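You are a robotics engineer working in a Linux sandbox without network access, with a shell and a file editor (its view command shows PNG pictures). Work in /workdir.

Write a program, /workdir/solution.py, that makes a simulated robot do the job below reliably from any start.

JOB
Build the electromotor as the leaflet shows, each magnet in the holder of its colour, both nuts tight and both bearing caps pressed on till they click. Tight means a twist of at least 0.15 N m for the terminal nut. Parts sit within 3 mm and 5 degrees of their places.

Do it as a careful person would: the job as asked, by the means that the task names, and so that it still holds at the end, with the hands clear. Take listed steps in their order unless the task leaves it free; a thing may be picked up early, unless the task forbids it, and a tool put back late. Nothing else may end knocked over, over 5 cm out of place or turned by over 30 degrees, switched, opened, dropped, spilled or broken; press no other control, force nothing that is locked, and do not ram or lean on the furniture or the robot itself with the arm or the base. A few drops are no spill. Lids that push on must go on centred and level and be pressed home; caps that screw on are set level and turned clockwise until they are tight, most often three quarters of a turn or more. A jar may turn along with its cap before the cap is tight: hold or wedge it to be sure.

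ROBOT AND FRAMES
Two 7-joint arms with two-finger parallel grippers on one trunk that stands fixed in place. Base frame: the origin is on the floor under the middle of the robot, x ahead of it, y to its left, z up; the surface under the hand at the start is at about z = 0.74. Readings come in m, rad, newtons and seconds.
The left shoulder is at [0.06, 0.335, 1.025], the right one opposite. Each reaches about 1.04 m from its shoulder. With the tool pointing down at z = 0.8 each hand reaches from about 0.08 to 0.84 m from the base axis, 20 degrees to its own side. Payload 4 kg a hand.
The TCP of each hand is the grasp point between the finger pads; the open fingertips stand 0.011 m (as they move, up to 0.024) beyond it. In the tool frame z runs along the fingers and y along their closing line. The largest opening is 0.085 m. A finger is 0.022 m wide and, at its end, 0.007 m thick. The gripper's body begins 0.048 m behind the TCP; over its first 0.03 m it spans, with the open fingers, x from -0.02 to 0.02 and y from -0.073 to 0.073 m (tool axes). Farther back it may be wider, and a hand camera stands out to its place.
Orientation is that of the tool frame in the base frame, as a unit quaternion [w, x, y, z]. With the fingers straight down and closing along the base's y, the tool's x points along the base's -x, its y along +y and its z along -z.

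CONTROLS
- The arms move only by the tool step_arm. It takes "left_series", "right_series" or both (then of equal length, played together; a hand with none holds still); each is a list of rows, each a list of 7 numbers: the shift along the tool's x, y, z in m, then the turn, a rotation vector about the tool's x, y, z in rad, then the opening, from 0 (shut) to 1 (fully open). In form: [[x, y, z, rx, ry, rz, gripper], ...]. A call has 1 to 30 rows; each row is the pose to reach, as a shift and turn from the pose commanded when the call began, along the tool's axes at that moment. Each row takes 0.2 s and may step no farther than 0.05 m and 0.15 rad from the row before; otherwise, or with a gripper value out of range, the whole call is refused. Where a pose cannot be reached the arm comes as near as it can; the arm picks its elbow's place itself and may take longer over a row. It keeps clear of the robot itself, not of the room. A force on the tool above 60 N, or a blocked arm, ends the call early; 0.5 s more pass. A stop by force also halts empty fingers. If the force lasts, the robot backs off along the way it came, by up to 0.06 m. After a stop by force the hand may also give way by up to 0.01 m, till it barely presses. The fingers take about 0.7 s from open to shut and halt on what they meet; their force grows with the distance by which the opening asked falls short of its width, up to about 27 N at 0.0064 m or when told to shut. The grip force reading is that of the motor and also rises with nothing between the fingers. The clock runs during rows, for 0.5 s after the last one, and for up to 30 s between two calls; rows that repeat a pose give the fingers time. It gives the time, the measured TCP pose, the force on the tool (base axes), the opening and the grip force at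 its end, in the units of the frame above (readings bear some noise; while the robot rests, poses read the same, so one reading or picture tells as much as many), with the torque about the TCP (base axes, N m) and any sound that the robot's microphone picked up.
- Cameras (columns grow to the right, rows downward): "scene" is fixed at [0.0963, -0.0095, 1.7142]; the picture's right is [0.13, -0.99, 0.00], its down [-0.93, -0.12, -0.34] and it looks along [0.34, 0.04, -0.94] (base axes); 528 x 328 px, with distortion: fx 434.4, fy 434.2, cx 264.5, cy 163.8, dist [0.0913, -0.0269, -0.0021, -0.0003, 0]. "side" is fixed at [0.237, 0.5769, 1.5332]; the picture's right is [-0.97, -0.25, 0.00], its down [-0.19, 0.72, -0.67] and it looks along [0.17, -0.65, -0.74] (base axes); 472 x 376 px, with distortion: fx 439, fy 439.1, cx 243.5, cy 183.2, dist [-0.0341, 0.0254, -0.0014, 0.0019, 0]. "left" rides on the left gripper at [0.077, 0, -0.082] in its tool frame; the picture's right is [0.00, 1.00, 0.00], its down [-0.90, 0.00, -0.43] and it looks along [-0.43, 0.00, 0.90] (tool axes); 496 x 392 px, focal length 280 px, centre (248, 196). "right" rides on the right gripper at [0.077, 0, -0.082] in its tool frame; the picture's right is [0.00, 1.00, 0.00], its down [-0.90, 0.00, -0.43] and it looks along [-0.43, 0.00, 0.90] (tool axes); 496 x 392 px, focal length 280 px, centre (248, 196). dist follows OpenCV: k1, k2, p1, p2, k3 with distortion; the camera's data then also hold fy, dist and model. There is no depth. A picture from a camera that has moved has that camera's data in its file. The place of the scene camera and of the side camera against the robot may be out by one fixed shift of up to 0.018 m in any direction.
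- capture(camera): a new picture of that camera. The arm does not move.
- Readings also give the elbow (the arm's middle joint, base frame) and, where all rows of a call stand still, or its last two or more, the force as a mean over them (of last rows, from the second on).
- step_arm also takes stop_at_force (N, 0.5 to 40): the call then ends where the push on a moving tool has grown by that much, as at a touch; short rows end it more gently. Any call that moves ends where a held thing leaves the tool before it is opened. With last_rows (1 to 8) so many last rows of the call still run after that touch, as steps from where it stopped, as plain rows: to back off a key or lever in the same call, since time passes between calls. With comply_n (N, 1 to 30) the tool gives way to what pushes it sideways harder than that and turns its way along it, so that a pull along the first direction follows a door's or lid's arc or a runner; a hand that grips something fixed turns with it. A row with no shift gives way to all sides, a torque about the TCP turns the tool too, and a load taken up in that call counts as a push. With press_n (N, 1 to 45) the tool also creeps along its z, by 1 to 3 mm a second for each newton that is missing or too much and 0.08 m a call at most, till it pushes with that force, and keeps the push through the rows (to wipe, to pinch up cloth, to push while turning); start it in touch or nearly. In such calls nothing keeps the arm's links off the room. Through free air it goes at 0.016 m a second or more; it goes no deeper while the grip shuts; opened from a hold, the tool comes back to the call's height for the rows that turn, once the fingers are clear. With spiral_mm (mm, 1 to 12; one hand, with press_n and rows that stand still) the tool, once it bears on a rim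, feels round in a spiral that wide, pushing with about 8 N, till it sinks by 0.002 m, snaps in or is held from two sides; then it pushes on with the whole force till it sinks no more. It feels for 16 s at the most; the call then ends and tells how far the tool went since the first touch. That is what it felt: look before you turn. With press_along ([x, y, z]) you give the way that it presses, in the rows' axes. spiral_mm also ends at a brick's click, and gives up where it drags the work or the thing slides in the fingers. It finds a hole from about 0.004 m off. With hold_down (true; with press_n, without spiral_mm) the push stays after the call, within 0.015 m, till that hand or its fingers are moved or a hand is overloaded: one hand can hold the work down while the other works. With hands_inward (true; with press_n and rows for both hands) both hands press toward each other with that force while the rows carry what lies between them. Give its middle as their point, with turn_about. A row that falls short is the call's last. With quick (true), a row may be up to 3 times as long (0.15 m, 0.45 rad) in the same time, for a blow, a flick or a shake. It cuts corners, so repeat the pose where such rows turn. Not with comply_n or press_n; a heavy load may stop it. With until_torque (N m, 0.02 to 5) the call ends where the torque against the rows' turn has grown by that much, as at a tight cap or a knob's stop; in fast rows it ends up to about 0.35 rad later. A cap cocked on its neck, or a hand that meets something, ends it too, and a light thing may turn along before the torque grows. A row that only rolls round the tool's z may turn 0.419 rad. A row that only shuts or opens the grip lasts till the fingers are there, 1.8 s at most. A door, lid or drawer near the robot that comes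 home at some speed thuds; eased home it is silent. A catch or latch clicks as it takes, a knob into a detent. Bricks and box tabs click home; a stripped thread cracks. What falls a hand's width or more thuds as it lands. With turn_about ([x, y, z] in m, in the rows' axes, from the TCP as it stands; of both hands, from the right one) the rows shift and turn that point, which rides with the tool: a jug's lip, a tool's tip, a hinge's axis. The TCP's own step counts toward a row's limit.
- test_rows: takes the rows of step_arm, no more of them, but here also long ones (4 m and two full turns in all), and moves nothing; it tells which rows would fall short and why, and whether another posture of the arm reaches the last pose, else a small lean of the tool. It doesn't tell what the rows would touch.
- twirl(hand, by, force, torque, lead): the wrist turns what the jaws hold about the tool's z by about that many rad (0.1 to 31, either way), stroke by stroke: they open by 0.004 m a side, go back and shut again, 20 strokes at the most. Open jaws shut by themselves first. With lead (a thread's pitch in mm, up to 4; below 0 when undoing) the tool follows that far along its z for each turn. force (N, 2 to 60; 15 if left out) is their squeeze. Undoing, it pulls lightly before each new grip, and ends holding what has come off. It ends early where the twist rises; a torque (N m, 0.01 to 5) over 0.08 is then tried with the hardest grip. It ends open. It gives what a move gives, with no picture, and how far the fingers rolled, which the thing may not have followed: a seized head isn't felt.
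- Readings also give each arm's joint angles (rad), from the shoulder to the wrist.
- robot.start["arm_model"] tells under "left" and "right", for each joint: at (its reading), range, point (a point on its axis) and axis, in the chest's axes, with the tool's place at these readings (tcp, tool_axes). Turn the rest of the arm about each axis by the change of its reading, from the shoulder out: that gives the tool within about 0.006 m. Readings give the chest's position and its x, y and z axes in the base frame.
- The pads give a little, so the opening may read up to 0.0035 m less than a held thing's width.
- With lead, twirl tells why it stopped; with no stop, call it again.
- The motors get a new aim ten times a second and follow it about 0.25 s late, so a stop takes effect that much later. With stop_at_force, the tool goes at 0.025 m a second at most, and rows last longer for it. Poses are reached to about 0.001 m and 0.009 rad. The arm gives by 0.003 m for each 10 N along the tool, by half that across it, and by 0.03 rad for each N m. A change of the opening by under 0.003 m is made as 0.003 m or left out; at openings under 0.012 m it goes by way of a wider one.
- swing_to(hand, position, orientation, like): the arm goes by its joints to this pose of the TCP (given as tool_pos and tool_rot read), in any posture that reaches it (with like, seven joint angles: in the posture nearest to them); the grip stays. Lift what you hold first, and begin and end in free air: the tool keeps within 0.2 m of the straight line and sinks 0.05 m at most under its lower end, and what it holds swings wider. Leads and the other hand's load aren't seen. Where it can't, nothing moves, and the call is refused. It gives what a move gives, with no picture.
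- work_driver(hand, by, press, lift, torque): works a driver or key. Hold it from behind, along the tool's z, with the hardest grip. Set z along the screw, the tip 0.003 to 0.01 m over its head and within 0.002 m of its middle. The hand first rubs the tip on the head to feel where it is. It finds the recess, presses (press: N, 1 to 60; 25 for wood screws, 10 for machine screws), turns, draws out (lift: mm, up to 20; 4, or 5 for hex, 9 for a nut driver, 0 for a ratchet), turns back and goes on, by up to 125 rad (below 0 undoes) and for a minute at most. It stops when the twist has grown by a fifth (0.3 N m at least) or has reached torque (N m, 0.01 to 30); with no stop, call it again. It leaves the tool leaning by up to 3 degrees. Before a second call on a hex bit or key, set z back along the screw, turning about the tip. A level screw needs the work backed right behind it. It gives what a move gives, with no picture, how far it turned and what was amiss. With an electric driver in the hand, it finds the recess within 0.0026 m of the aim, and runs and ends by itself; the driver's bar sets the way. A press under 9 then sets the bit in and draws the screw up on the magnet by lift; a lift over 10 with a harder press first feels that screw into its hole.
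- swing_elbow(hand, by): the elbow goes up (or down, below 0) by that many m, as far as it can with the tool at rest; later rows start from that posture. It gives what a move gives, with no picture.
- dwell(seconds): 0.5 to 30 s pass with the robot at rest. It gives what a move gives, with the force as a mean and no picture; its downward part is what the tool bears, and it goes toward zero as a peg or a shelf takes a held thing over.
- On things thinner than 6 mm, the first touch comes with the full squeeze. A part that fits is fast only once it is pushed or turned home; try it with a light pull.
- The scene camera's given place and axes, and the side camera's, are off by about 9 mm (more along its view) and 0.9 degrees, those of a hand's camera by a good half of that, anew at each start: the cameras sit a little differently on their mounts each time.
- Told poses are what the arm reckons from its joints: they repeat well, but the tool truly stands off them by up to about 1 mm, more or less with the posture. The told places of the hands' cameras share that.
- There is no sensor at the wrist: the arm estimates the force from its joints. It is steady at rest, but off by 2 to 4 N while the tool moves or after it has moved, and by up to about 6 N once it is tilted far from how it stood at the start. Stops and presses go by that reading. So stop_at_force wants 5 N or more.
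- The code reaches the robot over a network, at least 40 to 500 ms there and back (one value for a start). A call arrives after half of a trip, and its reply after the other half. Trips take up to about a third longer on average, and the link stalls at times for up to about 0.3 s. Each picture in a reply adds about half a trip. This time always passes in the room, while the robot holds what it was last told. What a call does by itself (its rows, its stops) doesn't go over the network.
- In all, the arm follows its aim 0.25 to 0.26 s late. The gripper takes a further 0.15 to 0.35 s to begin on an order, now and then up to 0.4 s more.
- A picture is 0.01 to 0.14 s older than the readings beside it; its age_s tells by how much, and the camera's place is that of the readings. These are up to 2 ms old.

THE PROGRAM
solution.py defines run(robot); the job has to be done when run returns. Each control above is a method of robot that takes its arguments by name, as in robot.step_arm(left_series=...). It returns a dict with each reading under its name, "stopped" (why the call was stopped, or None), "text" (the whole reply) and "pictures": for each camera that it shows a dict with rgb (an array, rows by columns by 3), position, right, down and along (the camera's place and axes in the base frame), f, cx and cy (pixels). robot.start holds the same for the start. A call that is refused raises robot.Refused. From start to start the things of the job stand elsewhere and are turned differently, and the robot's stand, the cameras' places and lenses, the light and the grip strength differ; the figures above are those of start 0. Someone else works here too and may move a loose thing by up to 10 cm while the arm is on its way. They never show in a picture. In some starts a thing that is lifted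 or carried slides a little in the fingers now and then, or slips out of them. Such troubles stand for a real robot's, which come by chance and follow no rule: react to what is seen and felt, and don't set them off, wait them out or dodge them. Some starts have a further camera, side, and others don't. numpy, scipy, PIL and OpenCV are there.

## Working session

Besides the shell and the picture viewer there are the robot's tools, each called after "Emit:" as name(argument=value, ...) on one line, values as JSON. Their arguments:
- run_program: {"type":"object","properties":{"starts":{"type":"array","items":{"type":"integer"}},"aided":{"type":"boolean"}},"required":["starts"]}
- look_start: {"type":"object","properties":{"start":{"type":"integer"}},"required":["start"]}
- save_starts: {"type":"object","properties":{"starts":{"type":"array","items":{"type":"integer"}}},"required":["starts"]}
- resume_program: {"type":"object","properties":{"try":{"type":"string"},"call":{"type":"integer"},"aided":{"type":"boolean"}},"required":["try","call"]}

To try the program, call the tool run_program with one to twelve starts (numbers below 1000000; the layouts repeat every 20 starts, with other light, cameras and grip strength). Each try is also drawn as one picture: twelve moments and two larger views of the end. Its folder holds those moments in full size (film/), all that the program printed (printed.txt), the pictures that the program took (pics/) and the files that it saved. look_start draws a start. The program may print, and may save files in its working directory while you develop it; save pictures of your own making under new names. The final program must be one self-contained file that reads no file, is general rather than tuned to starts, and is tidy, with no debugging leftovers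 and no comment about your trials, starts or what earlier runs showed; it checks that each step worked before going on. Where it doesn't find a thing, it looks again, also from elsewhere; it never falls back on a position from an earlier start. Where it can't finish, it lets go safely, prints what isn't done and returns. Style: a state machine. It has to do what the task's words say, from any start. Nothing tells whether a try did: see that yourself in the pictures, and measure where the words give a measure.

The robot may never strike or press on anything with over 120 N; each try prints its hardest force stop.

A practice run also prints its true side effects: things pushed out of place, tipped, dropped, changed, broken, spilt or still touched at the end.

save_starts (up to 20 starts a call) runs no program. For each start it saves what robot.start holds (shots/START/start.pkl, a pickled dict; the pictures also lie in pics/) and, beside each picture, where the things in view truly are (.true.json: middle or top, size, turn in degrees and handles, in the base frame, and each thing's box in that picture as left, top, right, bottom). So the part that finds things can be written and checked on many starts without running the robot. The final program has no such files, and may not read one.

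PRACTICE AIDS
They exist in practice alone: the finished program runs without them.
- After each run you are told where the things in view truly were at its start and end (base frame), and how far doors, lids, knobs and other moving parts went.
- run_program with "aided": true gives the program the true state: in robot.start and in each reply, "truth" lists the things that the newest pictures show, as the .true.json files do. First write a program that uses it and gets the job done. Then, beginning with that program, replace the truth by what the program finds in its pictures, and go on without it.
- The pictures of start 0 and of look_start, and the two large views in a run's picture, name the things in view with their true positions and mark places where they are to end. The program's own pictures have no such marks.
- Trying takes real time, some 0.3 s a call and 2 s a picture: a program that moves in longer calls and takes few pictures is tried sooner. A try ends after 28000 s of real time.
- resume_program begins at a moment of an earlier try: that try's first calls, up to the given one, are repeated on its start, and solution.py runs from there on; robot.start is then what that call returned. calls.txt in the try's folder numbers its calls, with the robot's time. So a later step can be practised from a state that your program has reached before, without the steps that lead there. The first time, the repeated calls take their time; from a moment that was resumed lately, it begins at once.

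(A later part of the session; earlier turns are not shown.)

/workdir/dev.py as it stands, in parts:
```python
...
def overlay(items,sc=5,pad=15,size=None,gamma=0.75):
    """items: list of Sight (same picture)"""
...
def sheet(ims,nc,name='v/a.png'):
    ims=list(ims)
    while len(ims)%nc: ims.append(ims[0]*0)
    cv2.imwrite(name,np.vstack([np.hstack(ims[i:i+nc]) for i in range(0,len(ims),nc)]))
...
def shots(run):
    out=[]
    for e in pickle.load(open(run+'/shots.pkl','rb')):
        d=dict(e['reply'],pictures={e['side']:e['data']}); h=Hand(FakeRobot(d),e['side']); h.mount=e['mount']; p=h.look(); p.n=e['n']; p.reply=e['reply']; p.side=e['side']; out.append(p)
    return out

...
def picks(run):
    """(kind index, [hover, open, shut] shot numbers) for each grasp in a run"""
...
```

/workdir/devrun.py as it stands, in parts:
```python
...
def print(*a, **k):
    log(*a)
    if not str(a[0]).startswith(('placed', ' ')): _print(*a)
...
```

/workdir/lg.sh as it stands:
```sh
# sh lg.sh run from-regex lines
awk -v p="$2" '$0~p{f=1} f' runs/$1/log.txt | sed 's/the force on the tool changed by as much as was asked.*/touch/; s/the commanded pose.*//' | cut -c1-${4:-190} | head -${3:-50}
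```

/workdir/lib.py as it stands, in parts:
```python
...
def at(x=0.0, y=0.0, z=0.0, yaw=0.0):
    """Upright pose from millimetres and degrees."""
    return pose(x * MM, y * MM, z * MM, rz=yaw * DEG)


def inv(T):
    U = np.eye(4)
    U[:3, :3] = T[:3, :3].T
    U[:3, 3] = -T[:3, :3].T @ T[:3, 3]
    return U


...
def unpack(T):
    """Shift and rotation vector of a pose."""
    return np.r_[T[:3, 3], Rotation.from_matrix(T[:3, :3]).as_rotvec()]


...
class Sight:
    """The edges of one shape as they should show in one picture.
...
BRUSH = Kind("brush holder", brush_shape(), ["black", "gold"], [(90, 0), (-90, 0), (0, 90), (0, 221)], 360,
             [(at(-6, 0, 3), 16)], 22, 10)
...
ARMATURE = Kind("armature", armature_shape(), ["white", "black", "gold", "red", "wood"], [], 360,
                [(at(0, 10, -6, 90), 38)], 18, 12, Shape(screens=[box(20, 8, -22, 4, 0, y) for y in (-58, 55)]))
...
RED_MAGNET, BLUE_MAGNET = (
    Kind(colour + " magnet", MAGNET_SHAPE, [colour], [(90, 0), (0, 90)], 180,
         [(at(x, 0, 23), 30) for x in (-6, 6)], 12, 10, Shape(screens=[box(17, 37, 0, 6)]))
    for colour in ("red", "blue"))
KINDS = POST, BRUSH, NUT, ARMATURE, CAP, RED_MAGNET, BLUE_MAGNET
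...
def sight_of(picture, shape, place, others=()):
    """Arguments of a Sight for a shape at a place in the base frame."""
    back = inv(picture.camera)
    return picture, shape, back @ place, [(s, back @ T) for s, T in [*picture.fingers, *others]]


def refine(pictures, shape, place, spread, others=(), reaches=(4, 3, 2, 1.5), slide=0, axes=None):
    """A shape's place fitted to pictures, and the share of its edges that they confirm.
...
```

Emit:
run_program(starts=[8,9,10,11], aided=true)

```text
start 8: the program ran to its end; ended at 626 s after 295 calls; force stops 0; side effects: none; picture: runs/019_start8/film.png
truly, at the start (base frame, m): bearing post middle [0.34, 0.27, 0.789], turned -90.0 degrees; bearing post middle [0.34, 0.205, 0.789], turned -90.0 degrees; wound armature middle [0.51, -0.173, 0.787], turned 0.0 degrees; red magnet block middle [0.49, 0.275, 0.785], turned -90.0 degrees; blue magnet block middle [0.49, 0.2, 0.785], turned -90.0 degrees; brush holder middle [0.394, -0.115, 0.79], turned -90.0 degrees; brush holder middle [0.394, -0.17, 0.79], turned -90.0 degrees; bearing cap middle [0.41, 0.27, 0.772], turned -90.0 degrees; bearing cap middle [0.41, 0.205, 0.772], turned -90.0 degrees; terminal nut middle [0.33, -0.23, 0.772], turned -90.0 degrees; terminal nut middle [0.395, -0.23, 0.772], turned -90.0 degrees; motor base middle [0.42, 0.035, 0.786], turned -90.0 degrees; electromotor board middle [0.425, 0.025, 0.765], turned -90.0 degrees; electromotor leaflet middle [0.739, -0.033, 0.873], turned -90.0 degrees
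truly, at the end (base frame, m): bearing post middle [0.421, 0.09, 0.805], turned -90.0 degrees; bearing post middle [0.421, -0.023, 0.805], turned -90.0 degrees; wound armature middle [0.421, 0.038, 0.819], turned 0.0 degrees; red magnet block middle [0.395, 0.045, 0.815], turned -90.0 degrees; blue magnet block middle [0.447, 0.045, 0.815], turned -90.0 degrees; brush holder middle [0.39, -0.003, 0.806], turned -89.0 degrees; brush holder middle [0.451, -0.003, 0.806], turned 91.0 degrees; bearing cap middle [0.421, 0.09, 0.832], turned -90.0 degrees; bearing cap middle [0.421, -0.023, 0.832], turned -90.0 degrees; terminal nut middle [0.464, -0.003, 0.8], turned -162.0 degrees; terminal nut middle [0.376, -0.003, 0.8], turned -118.0 degrees; motor base middle [0.421, 0.035, 0.786], turned -90.0 degrees; electromotor board middle [0.425, 0.025, 0.765], turned -90.0 degrees; electromotor leaflet middle [0.739, -0.033, 0.873], turned -90.0 degrees
slid [ 2.26  0.81 -2.33 -0.4   0.3  -0.23] 0.9428571428571428
slid [-2.33  0.03  1.82  0.04 -4.05 -0.09] 0.9436619718309859
slid [-0.83 -0.61  0.31  1.22 -2.23  0.51] 0.9090909090909091
robot time 625.5 real 677 calls 295

start 9: the program ran to its end; ended at 605 s after 291 calls; force stops 0; side effects: none; picture: runs/019_start9/film.png
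truly, at the start (base frame, m): bearing post middle [0.39, 0.27, 0.789], turned -90.0 degrees; bearing post middle [0.39, 0.205, 0.789], turned -90.0 degrees; wound armature middle [0.56, -0.173, 0.787], turned 0.0 degrees; red magnet block middle [0.54, 0.275, 0.785], turned -90.0 degrees; blue magnet block middle [0.54, 0.2, 0.785], turned -90.0 degrees; brush holder middle [0.444, -0.115, 0.79], turned -90.0 degrees; brush holder middle [0.444, -0.17, 0.79], turned -90.0 degrees; bearing cap middle [0.46, 0.27, 0.772], turned -90.0 degrees; bearing cap middle [0.46, 0.205, 0.772], turned -90.0 degrees; terminal nut middle [0.38, -0.23, 0.772], turned -90.0 degrees; terminal nut middle [0.445, -0.23, 0.772], turned -90.0 degrees; motor base middle [0.47, 0.035, 0.786], turned -90.0 degrees; electromotor board middle [0.475, 0.025, 0.765], turned -90.0 degrees; electromotor leaflet middle [0.764, 0.112, 0.873], turned -90.0 degrees
truly, at the end (base frame, m): bearing post middle [0.47, 0.09, 0.805], turned -90.0 degrees; bearing post middle [0.47, -0.023, 0.805], turned -90.0 degrees; wound armature middle [0.47, 0.037, 0.819], turned 0.0 degrees; red magnet block middle [0.444, 0.045, 0.815], turned -90.0 degrees; blue magnet block middle [0.496, 0.045, 0.815], turned -90.0 degrees; brush holder middle [0.44, -0.003, 0.806], turned -90.0 degrees; brush holder middle [0.5, -0.003, 0.806], turned 91.0 degrees; bearing cap middle [0.47, 0.09, 0.832], turned -90.0 degrees; bearing cap middle [0.47, -0.023, 0.832], turned -90.0 degrees; terminal nut middle [0.514, -0.003, 0.8], turned -177.0 degrees; terminal nut middle [0.426, -0.003, 0.8], turned -101.0 degrees; motor base middle [0.47, 0.035, 0.786], turned -90.0 degrees; electromotor board middle [0.475, 0.025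, 0.765], turned -90.0 degrees; electromotor leaflet middle [0.764, 0.112, 0.873], turned -90.0 degrees
slid [ 0.27 -0.1   0.39  0.27  0.83  0.01] 0.9043478260869565
slid [ 0.34  0.03 -0.7  -0.31  2.61  0.11] 0.7551020408163265
slid [ 4.47  0.49 -5.92 -0.26  4.56 -0.16] 0.9647058823529412
slid [ 2.54 -0.46 -1.6   0.88  4.84  0.25] 0.9154929577464789
robot time 605.4 real 655 calls 291

start 10: the program ran to its end; ended at 613 s after 289 calls; force stops 0; side effects: none; picture: runs/019_start10/film.png
truly, at the start (base frame, m): bearing post middle [0.44, 0.22, 0.789], turned -90.0 degrees; bearing post middle [0.44, 0.155, 0.789], turned -90.0 degrees; wound armature middle [0.61, -0.223, 0.787], turned 0.0 degrees; red magnet block middle [0.59, 0.225, 0.785], turned -90.0 degrees; blue magnet block middle [0.59, 0.15, 0.785], turned -90.0 degrees; brush holder middle [0.494, -0.165, 0.79], turned -90.0 degrees; brush holder middle [0.494, -0.22, 0.79], turned -90.0 degrees; bearing cap middle [0.51, 0.22, 0.772], turned -90.0 degrees; bearing cap middle [0.51, 0.155, 0.772], turned -90.0 degrees; terminal nut middle [0.43, -0.28, 0.772], turned -90.0 degrees; terminal nut middle [0.495, -0.28, 0.772], turned -90.0 degrees; motor base middle [0.52, -0.015, 0.786], turned -90.0 degrees; electromotor board middle [0.525, -0.025, 0.765], turned -90.0 degrees
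truly, at the end (base frame, m): bearing post middle [0.521, 0.04, 0.805], turned -90.0 degrees; bearing post middle [0.52, -0.073, 0.805], turned -90.0 degrees; wound armature middle [0.521, -0.013, 0.819], turned 0.0 degrees; red magnet block middle [0.495, -0.005, 0.815], turned -90.0 degrees; blue magnet block middle [0.547, -0.005, 0.815], turned -90.0 degrees; brush holder middle [0.49, -0.053, 0.806], turned -90.0 degrees; brush holder middle [0.55, -0.054, 0.806], turned 89.0 degrees; bearing cap middle [0.521, 0.04, 0.832], turned -91.0 degrees; bearing cap middle [0.52, -0.073, 0.832], turned -90.0 degrees; terminal nut middle [0.564, -0.053, 0.8], turned -162.0 degrees; terminal nut middle [0.476, -0.053, 0.8], turned -103.0 degrees; motor base middle [0.52, -0.015, 0.786], turned -90.0 degrees; electromotor board middle [0.525, -0.025, 0.765], turned -90.0 degrees; electromotor leaflet middle [0.83, -0.025, 0.873], turned -79.0 degrees
slid [ 1.32  0.1  -1.18 -0.25 -1.66 -0.18] 0.95
robot time 612.8 real 678 calls 289

start 11: the program ran to its end; ended at 675 s after 295 calls; force stops 0; side effects: none; picture: runs/019_start11/film.png
truly, at the start (base frame, m): bearing post middle [0.34, 0.32, 0.789], turned -90.0 degrees; bearing post middle [0.34, 0.255, 0.789], turned -90.0 degrees; wound armature middle [0.51, -0.123, 0.787], turned 0.0 degrees; red magnet block middle [0.49, 0.325, 0.785], turned -90.0 degrees; blue magnet block middle [0.49, 0.25, 0.785], turned -90.0 degrees; brush holder middle [0.394, -0.065, 0.79], turned -90.0 degrees; brush holder middle [0.394, -0.12, 0.79], turned -90.0 degrees; bearing cap middle [0.41, 0.32, 0.772], turned -90.0 degrees; bearing cap middle [0.41, 0.255, 0.772], turned -90.0 degrees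; terminal nut middle [0.33, -0.18, 0.772], turned -90.0 degrees; terminal nut middle [0.395, -0.18, 0.772], turned -90.0 degrees; motor base middle [0.42, 0.085, 0.786], turned -90.0 degrees; electromotor board middle [0.425, 0.075, 0.765], turned -90.0 degrees; electromotor leaflet middle [0.72, 0.045, 0.873], turned -94.0 degrees
truly, at the end (base frame, m): bearing post middle [0.42, 0.14, 0.805], turned -90.0 degrees; bearing post middle [0.42, 0.027, 0.805], turned -90.0 degrees; wound armature middle [0.42, 0.088, 0.819], turned 0.0 degrees; red magnet block middle [0.394, 0.095, 0.815], turned -90.0 degrees; blue magnet block middle [0.445, 0.095, 0.815], turned -90.0 degrees; brush holder middle [0.39, 0.047, 0.806], turned -90.0 degrees; brush holder middle [0.45, 0.048, 0.806], turned 91.0 degrees; bearing cap middle [0.42, 0.14, 0.832], turned -90.0 degrees; bearing cap middle [0.42, 0.027, 0.832], turned -90.0 degrees; terminal nut middle [0.464, 0.047, 0.8], turned -159.0 degrees; terminal nut middle [0.376, 0.047, 0.8], turned -118.0 degrees; motor base middle [0.42, 0.085, 0.786], turned -90.0 degrees; electromotor board middle [0.425, 0.075, 0.765], turned -90.0 degrees; electromotor leaflet middle [0.72, 0.045, 0.873], turned -94.0 degrees
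slid [ 1.09 -0.51 -2.    0.09 -2.1  -0.4 ] 0.759493670886076
slid [-1.38 -0.03 -0.01 -0.26 -2.05 -0.38] 0.7557251908396947
slid [-0.88  0.02  0.34 -0.22 -0.76 -0.16] 0.75
slid [ 1.47  0.23 -0.57 -0.18  4.29 -0.25] 1.0
robot time 675.0 real 718 calls 295
```

View /workdir/runs/019_start9/film.png

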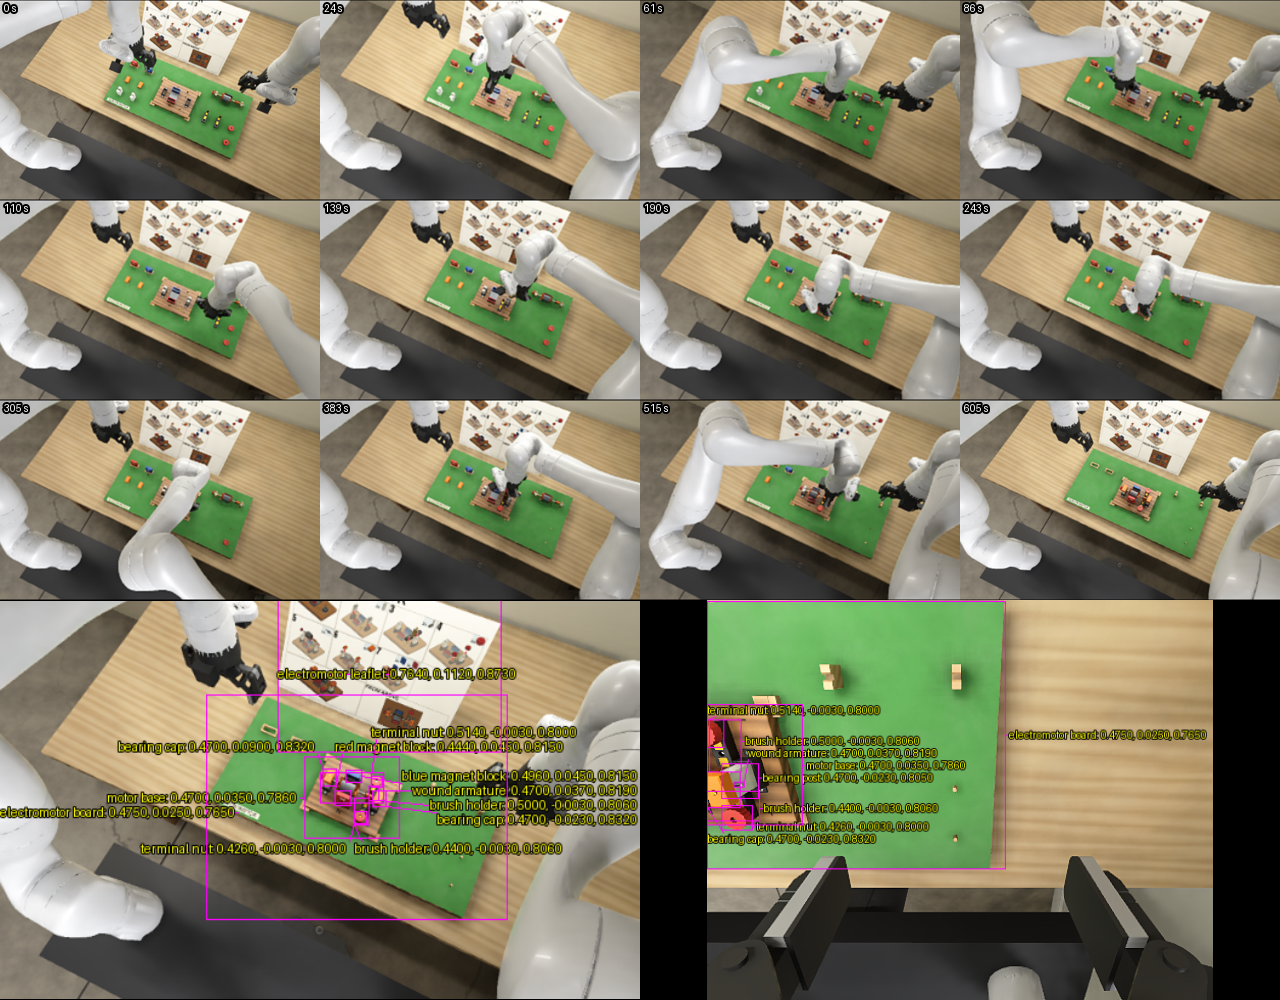

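```bash
cd /workdir; cp p5_job.py p5_job.v1.bak; for s in 8 9 10 11; do echo == $s; awk '/^align/{k=$5" "$6" "$7} /shot/{sh=$3} /^slid/{print k,"shot",sh,$0} /twirl|heard|spiral|torque grew/{print}' runs/019_start$s/log.txt | sed 's/the commanded.*//' | cut -c1-170; done; grep -h "^placed" runs/019_start*/log.txt | sort | cut -c1-80
```

```text
== 8
   [147 twirl t=315.2] fingers rolled: 0.035 | strokes: 2 | stopped: the twist at the wrist rose to the torque asked for
   [195 twirl t=477.1] fingers rolled: 0.122 | strokes: 2 | stopped: the twist at the wrist rose to the torque asked for
   [232 step_arm t=536.0] heard: snap
   [250 step_arm t=563.7] heard: snap
red magnet left shot 60] slid [ 2.26  0.81 -2.33 -0.4   0.3  -0.23] 0.9428571428571428
red magnet left shot 61] slid [-2.33  0.03  1.82  0.04 -4.05 -0.09] 0.9436619718309859
blue magnet left shot 67] slid [-0.83 -0.61  0.31  1.22 -2.23  0.51] 0.9090909090909091
== 9
brush holder right shot 30] slid [ 0.27 -0.1   0.39  0.27  0.83  0.01] 0.9043478260869565
   [144 twirl t=305.2] fingers rolled: 0.262 | strokes: 2 | stopped: the twist at the wrist rose to the torque asked for
   [192 twirl t=463.1] fingers rolled: 0.017 | strokes: 2 | stopped: the twist at the wrist rose to the torque asked for
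   [229 step_arm t=519.1] heard: snap
   [247 step_arm t=545.6] heard: snap
red magnet left shot 60] slid [ 0.34  0.03 -0.7  -0.31  2.61  0.11] 0.7551020408163265
red magnet left shot 61] slid [ 4.47  0.49 -5.92 -0.26  4.56 -0.16] 0.9647058823529412
blue magnet left shot 67] slid [ 2.54 -0.46 -1.6   0.88  4.84  0.25] 0.9154929577464789
== 10
     press 14 {'spiral_mm': 2} [ 1.04  1.42 -0.13 -0.56 -0.18 -0.28] F [0.5 1.5 1.5] open 16.0
   [146 twirl t=310.2] fingers rolled: 0.279 | strokes: 2 | stopped: the twist at the wrist rose to the torque asked for
   [187 step_arm t=440.3] stopped in row 5 (right hand): the torque grew by the amount asked; 
   [188 step_arm t=441.9] stopped in row 2 (right hand): the torque grew by the amount asked; 
   [195 twirl t=476.6] fingers rolled: 0.017 | strokes: 2 | stopped: the twist at the wrist rose to the torque asked for
   [232 step_arm t=532.0] heard: snap
   [250 step_arm t=557.7] heard: snap
blue magnet left shot 65] slid [ 1.32  0.1  -1.18 -0.25 -1.66 -0.18] 0.95
     press 14 {'spiral_mm': 2} [-1.04 -0.26 -0.37 -0.15 -1.03 -0.42] F [-0.9 -0.5  0.7] open 30.0
== 11
brush holder right shot 30] slid [ 1.09 -0.51 -2.    0.09 -2.1  -0.4 ] 0.759493670886076
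brush holder right shot 31] slid [-1.38 -0.03 -0.01 -0.26 -2.05 -0.38] 0.7557251908396947
brush holder right shot 32] slid [-0.88  0.02  0.34 -0.22 -0.76 -0.16] 0.75
   [149 twirl t=344.0] fingers rolled: 0.017 | strokes: 2 | stopped: the twist at the wrist rose to the torque asked for
   [199 twirl t=514.6] fingers rolled: 0.14 | strokes: 2 | stopped: the twist at the wrist rose to the torque asked for
   [237 step_arm t=579.2] heard: snap
   [255 step_arm t=609.2] heard: snap
blue magnet left shot 67] slid [ 1.47  0.23 -0.57 -0.18  4.29 -0.25] 1.0
placed armature [-0.    0.   -0.05  0.14  0.83 -0.32] 0.674074074074074
placed armature [-0.    0.   -0.83 -0.78 -0.55 -0.28] 0.6245353159851301
placed armature [-0.   -0.    0.05 -0.83  1.04 -0.42] 0.6577946768060836
placed armature [-0.   -0.   -0.57 -1.22 -0.62 -0.51] 0.5801526717557252
placed bearing cap [ 0.02  0.01  0.2   0.06 -0.18  0.42] 0.8775510204081632
placed bearing cap [ 0.11 -0.05 -0.4  -0.39 -0.89  0.19] 0.8877551020408163
placed bearing cap [ 0.14 -0.02 -0.1  -0.19 -1.16  1.15] 0.8367346938775511
placed bearing cap [ 0.14 -0.02 -0.54 -0.14 -1.16  0.38] 0.9897959183673469
placed bearing cap [-0.07  0.04 -0.86  0.32  0.53  0.46] 0.9795918367346939
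placed bearing cap [-0.11  0.08  0.54  0.65  0.88  0.61] 0.9693877551020408
placed bearing cap [-0.12 -0.01 -1.   -0.06  0.96  0.67] 0.9387755102040817
placed bearing cap [-0.14  0.01 -0.54  0.04  1.13  0.61] 0.8367346938775511
placed bearing post [ 0.26 -0.1   0.47 -0.23 -0.62 -0.08] 0.8448275862068966
placed bearing post [ 0.37  0.1   0.26  0.26 -0.88 -0.86] 0.8303571428571429
placed bearing post [-0.4   0.06  0.16  0.14  0.96 -0.3 ] 0.888
placed bearing post [-0.45  0.15  0.38  0.37  1.08  0.26] 0.8688524590163934
placed bearing post [-0.45  0.2  -0.02  0.47  1.08 -0.06] 0.860655737704918
placed bearing post [-0.49  0.18  0.84  0.43  1.17 -0.18] 0.8489208633093526
placed bearing post [-0.53 -0.    0.49  0.01  1.26  1.13] 0.7711864406779662
placed bearing post [-0.82 -0.    0.67 -0.01  1.96  0.39] 0.8870967741935484
placed blue magnet [-0.08  0.23  0.34  0.65  0.24 -0.04] 0.8955223880597015
placed blue magnet [-0.27 -0.14  0.47 -0.39  0.78  0.39] 0.9104477611940298
placed blue magnet [-0.47 -0.07  0.38 -0.2   1.35  0.92] 0.9104477611940298
placed blue magnet [-0.51 -0.17  0.04 -0.48  1.46  0.78] 0.9090909090909091
placed brush holder [ 0.09 -0.08  0.29 -0.17 -0.21  0.73] 0.9180327868852459
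placed brush holder [ 0.14  0.09 -0.82  0.21 -0.32 -0.56] 0.9530201342281879
placed brush holder [ 0.22  0.19 -0.64  0.43 -0.5   1.2 ] 0.7333333333333333
placed brush holder [ 0.36  0.1   0.82  0.24 -0.82  0.51] 0.7988505747126436
placed brush holder [ 0.47  0.24  1.07  0.56 -1.1   1.23] 0.8176100628930818
placed brush holder [ 0.64 -0.02  1.73 -0.05 -1.46  0.26] 0.8947368421052632
placed brush holder [-0.15 -0.11 -0.   -0.24  0.33  0.21] 0.8076923076923077
placed brush holder [-0.16  0.04 -1.17  0.11  0.37  0.38] 0.8364779874213837
placed red magnet [ 0.06 -0.31  0.01 -0.9  -0.17  0.1 ] 0.9259259259259259
placed red magnet [-0.07  0.04 -0.08  0.1   0.2  -0.41] 0.98
placed red magnet [-0.3   0.4  -0.03  1.14  0.86  0.22] 0.9056603773584906
placed red magnet [-0.35 -0.05 -0.6  -0.15  1.   -0.02] 1.0
placed terminal nut [ 0.01  0.02 -0.33  0.2  -0.05  0.01] 1.0
placed terminal nut [ 0.01 -0.09  0.35 -0.71 -0.08  0.02] 0.9491525423728814
placed terminal nut [ 0.02 -0.01 -0.18 -0.11 -0.15 -0.14] 0.925
placed terminal nut [ 0.11  0.01 -0.57  0.05 -0.89  0.18] 0.9833333333333333
placed terminal nut [-0.   -0.02 -0.33 -0.15  0.    0.09] 0.9491525423728814
placed terminal nut [-0.01  0.04 -0.29  0.31  0.11 -0.07] 0.95
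placed terminal nut [-0.02  0.1  -0.23  0.82  0.13  0.01] 0.9830508474576272
placed terminal nut [-0.1   0.02 -0.04  0.14  0.77 -0.07] 0.9830508474576272
```

```bash
cd /workdir && sh lg.sh 019_start8 "^approach.*armature" 24 170; cat > t7.py <<'EOF'
from dev import *
ims=[]
run='runs/019_start8'; S=shots(run); E=pickle.load(open(run+'/shots.pkl','rb'))
k,idx=[p for p in picks(run) if KINDS[p[0]] is ARMATURE][0]
B=E[idx[3]+2]['job']['job']['base'][1]
pl=E[idx[1]]['job']['job']['part'][3]
for i in idx[:1]:
    q,s=refine([S[i]],ARMATURE.shape,pl,(2,2,2,0,0,2)); ims.append(overlay([Sight(*sight_of(S[i],ARMATURE.shape,q))],size=(600,800)))
for i in (idx[3]+1,idx[3]+8,len(S)-1):
    q,s=refine([S[i]],ARMATURE.shape,B@at(0,0,54),(0.3,3,0.3,0,0,0),reaches=(6,4,3,2)); print(i,unpack(inv(B)@q)*U,s); ims.append(overlay([Sight(*sight_of(S[i],ARMATURE.shape,q))],size=(600,800)))
sheet(ims[:3],3)
EOF
python3 t7.py
```

```text
approach call 198 t=479.4 armature right [  43.6  -38.5  103.6   -0.2    0.  -176.9] open 36.0 wrist -11
   [201 shot 42]
     seen mature r0 [90, -191, 19] -180 s0.44; mature r0 [90, -211, 19] -1 s0.56
grasp call 201 t=483.8 armature right [  90.6 -198.1  110.5    0.1    0.   -90. ] open 54.0 wrist 82
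   [204 shot 43]
     refine grasp part moved [0.11 1.78 3.75 0.   0.   0.61] 0.71
   [207 shot 44]
     refine grasp part moved [ 0.21  0.17  0.    0.    0.   -0.02] 0.7
     refine grasp inhand part moved [-0.01  0.34  0.04  0.82 -0.04 -0.04] 0.69
align call 207 t=492.1 armature right [  90.5 -198.4   39.7    0.4    0.2  -90. ] open 37.6 wrist 85
   [211 shot 45]
     refine check_hold inhand part moved [-0.01  0.    0.   -0.02 -0.03  0.08] 0.7
     refine find_base_again base moved [-0.17 -0.02  0.56 -0.    0.   -0.09] 0.83
insert call 211 t=498.1 armature right [  0.2   9.7  98.8   0.1  -0.3 -89.9] open 37.6 wrist 55
     press 12 {} [ 0.52  1.51  0.15  0.19 -0.19  0.08] F [-0.2 -1.9 11.5] open 37.6
release call 213 t=504.0 armature right [  0.3  12.   71.4   0.7  -0.  -89.9] open 37.6 wrist 56
   [216 shot 46]
     refine find_base_again base moved [ 0.09 -0.06 -0.36 -0.    0.   -0.04] 0.94
     refine release part moved [-0.    0.   -0.83 -0.78 -0.55 -0.28] 0.62
placed armature [-0.    0.   -0.83 -0.78 -0.55 -0.28] 0.6245353159851301
choose call 216 t=507.1 bearing cap right [  0.2  11.2 109.6   0.8  -0.1 -89.8] open 44.8 wrist 55
approach call 218 t=512.3 bearing cap left [  23.7  270.3  219.5    0.3    0.  -180. ] open 85.1 wrist -17
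   [220 shot 47]
     seen magnet r0 [70, 167, 20] 3 s0.73; ng cap r0 [-11, 170, 7] -180 s0.89; magnet r0 [69, 241, 20] -1 s0.68; ng cap r0 [-11, 236, 7] 180 s0.89
46 [ 0.47  1.24 54.7   0.    0.    0.  ] 0.7797202797202797
53 [ 0.  0. 54.  0.  0.  0.] 0.0
69 [ 0.26  0.99 53.77  0.    0.    0.  ] 0.5133928571428571
```

View /workdir/v/a.png

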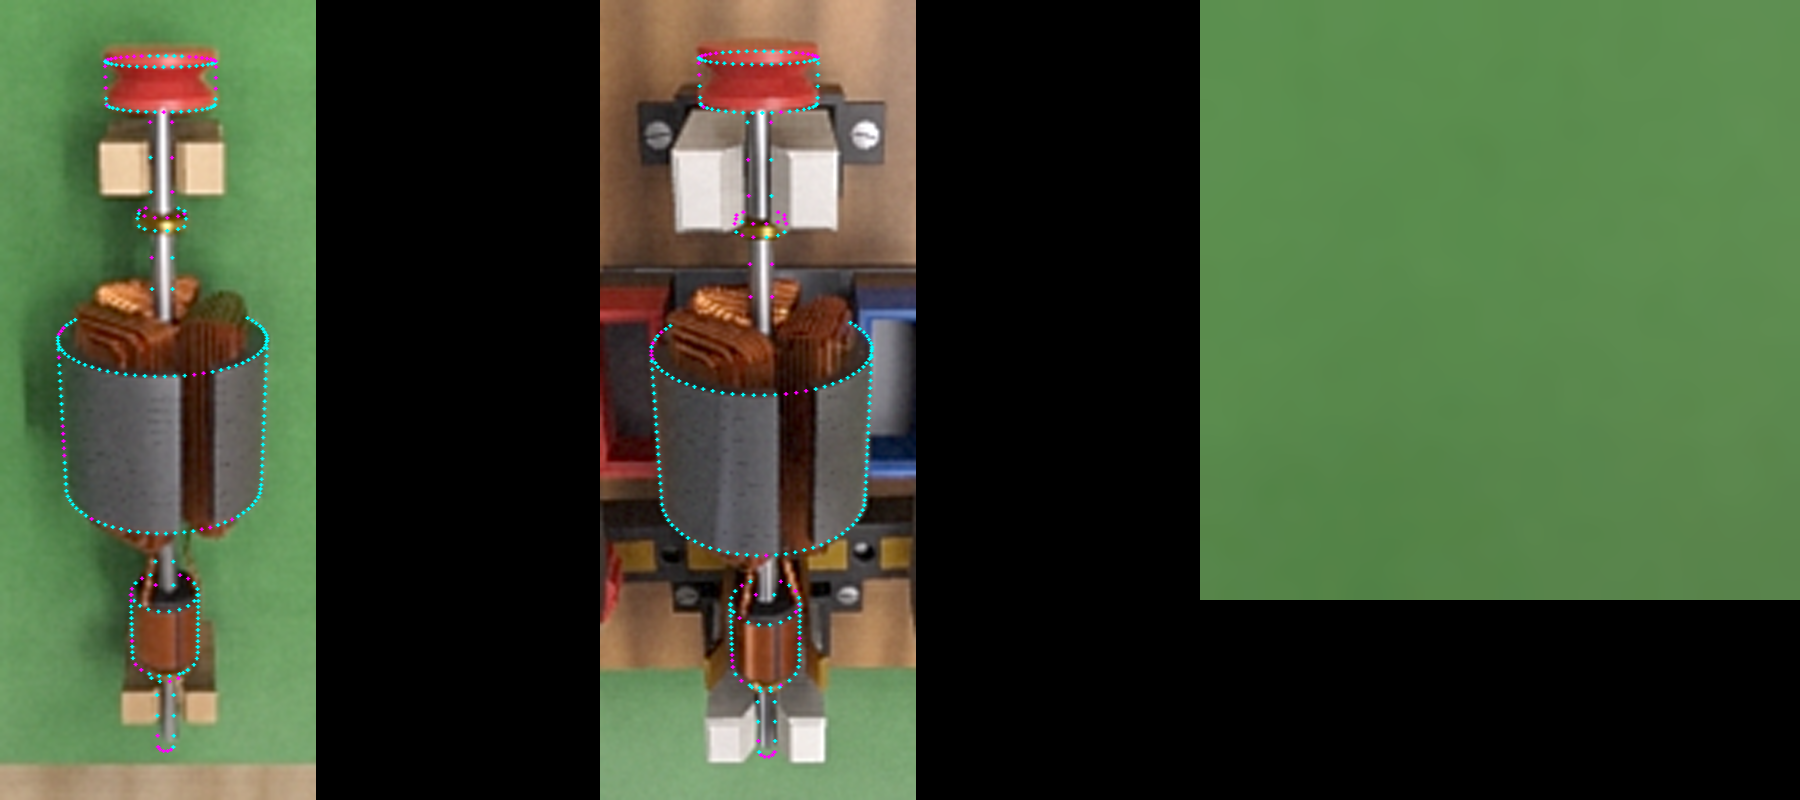

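```bash
cd /workdir && cat > t8.py <<'EOF'
from dev import *
ims=[]
for run,idx,kind in (('019_start9',[59,60,61,62],RED_MAGNET),('019_start11',[29,30,31,32],BRUSH),('019_start8',[59,60,61,62],RED_MAGNET)):
    run='runs/'+run; S=shots(run); E=pickle.load(open(run+'/shots.pkl','rb'))
    held=E[idx[1]]['job']['job']['shown'][1]
    for i in idx:
        ims.append(overlay([Sight(*sight_of(S[i],kind.shape,S[i].hand@held))],size=(450,450)))
sheet(ims,4)
EOF
python3 t8.py; sh lg.sh 019_start9 "^grasp.*red" 22 170
```

```text
grasp call 253 t=553.4 red magnet left [  64.9  240.1  111.7    0.1   -0.3 -177.9] open 45.9 wrist -8
   [256 shot 58]
     refine grasp part moved [ 0.48  0.27 -0.08  0.    0.   -1.75] 0.71
   [258 shot 59]
     refine grasp part moved [ 0.29 -0.13  0.    0.    0.    0.51] 0.7
     refine grasp inhand part moved [ 0.62  0.36  5.83 -0.17  6.11 -0.07] 0.83
align call 258 t=559.3 red magnet left [  63.7  239.7   47.     0.2   -0.2 -178. ] open 30.3 wrist -8
   [262 shot 60]
     refine check_hold inhand part moved [ 1.56  0.24 -0.14  0.35 -2.61  0.14] 0.76
slid [ 0.34  0.03 -0.7  -0.31  2.61  0.11] 0.7551020408163265
     refine find_base_again base moved [ 0.28 -0.1  -0.21  0.    0.   -0.05] 0.91
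   [264 shot 61]
     refine check_hold inhand part moved [-0.85 -0.39 -5.12  0.36 -4.56 -0.11] 0.96
slid [ 4.47  0.49 -5.92 -0.26  4.56 -0.16] 0.9647058823529412
     refine find_base_again base moved [-0.07  0.17  0.04 -0.   -0.    0.02] 0.94
   [266 shot 62]
     refine check_hold inhand part moved [-0.49 -0.26 -1.37 -0.36 -1.03  0.09] 0.99
     refine find_base_again base moved [-0.27  0.07 -0.03  0.    0.   -0.02] 0.92
insert call 266 t=568.1 red magnet left [ -27.6   10.8  104.7  -11.    -1.2 -178.6] open 30.3 wrist -34
   [267 step_arm t=571.1] stopped in row 11 (left hand): touch
     press 10 {} [ 0.37 -0.6  -2.48  0.02 -0.27  0.41] F [-0.9  2.   8.9] open 30.3
release call 268 t=573.3 red magnet left [ -27.5   10.    80.6  -10.5   -1.2 -178. ] open 30.3 wrist -34
```

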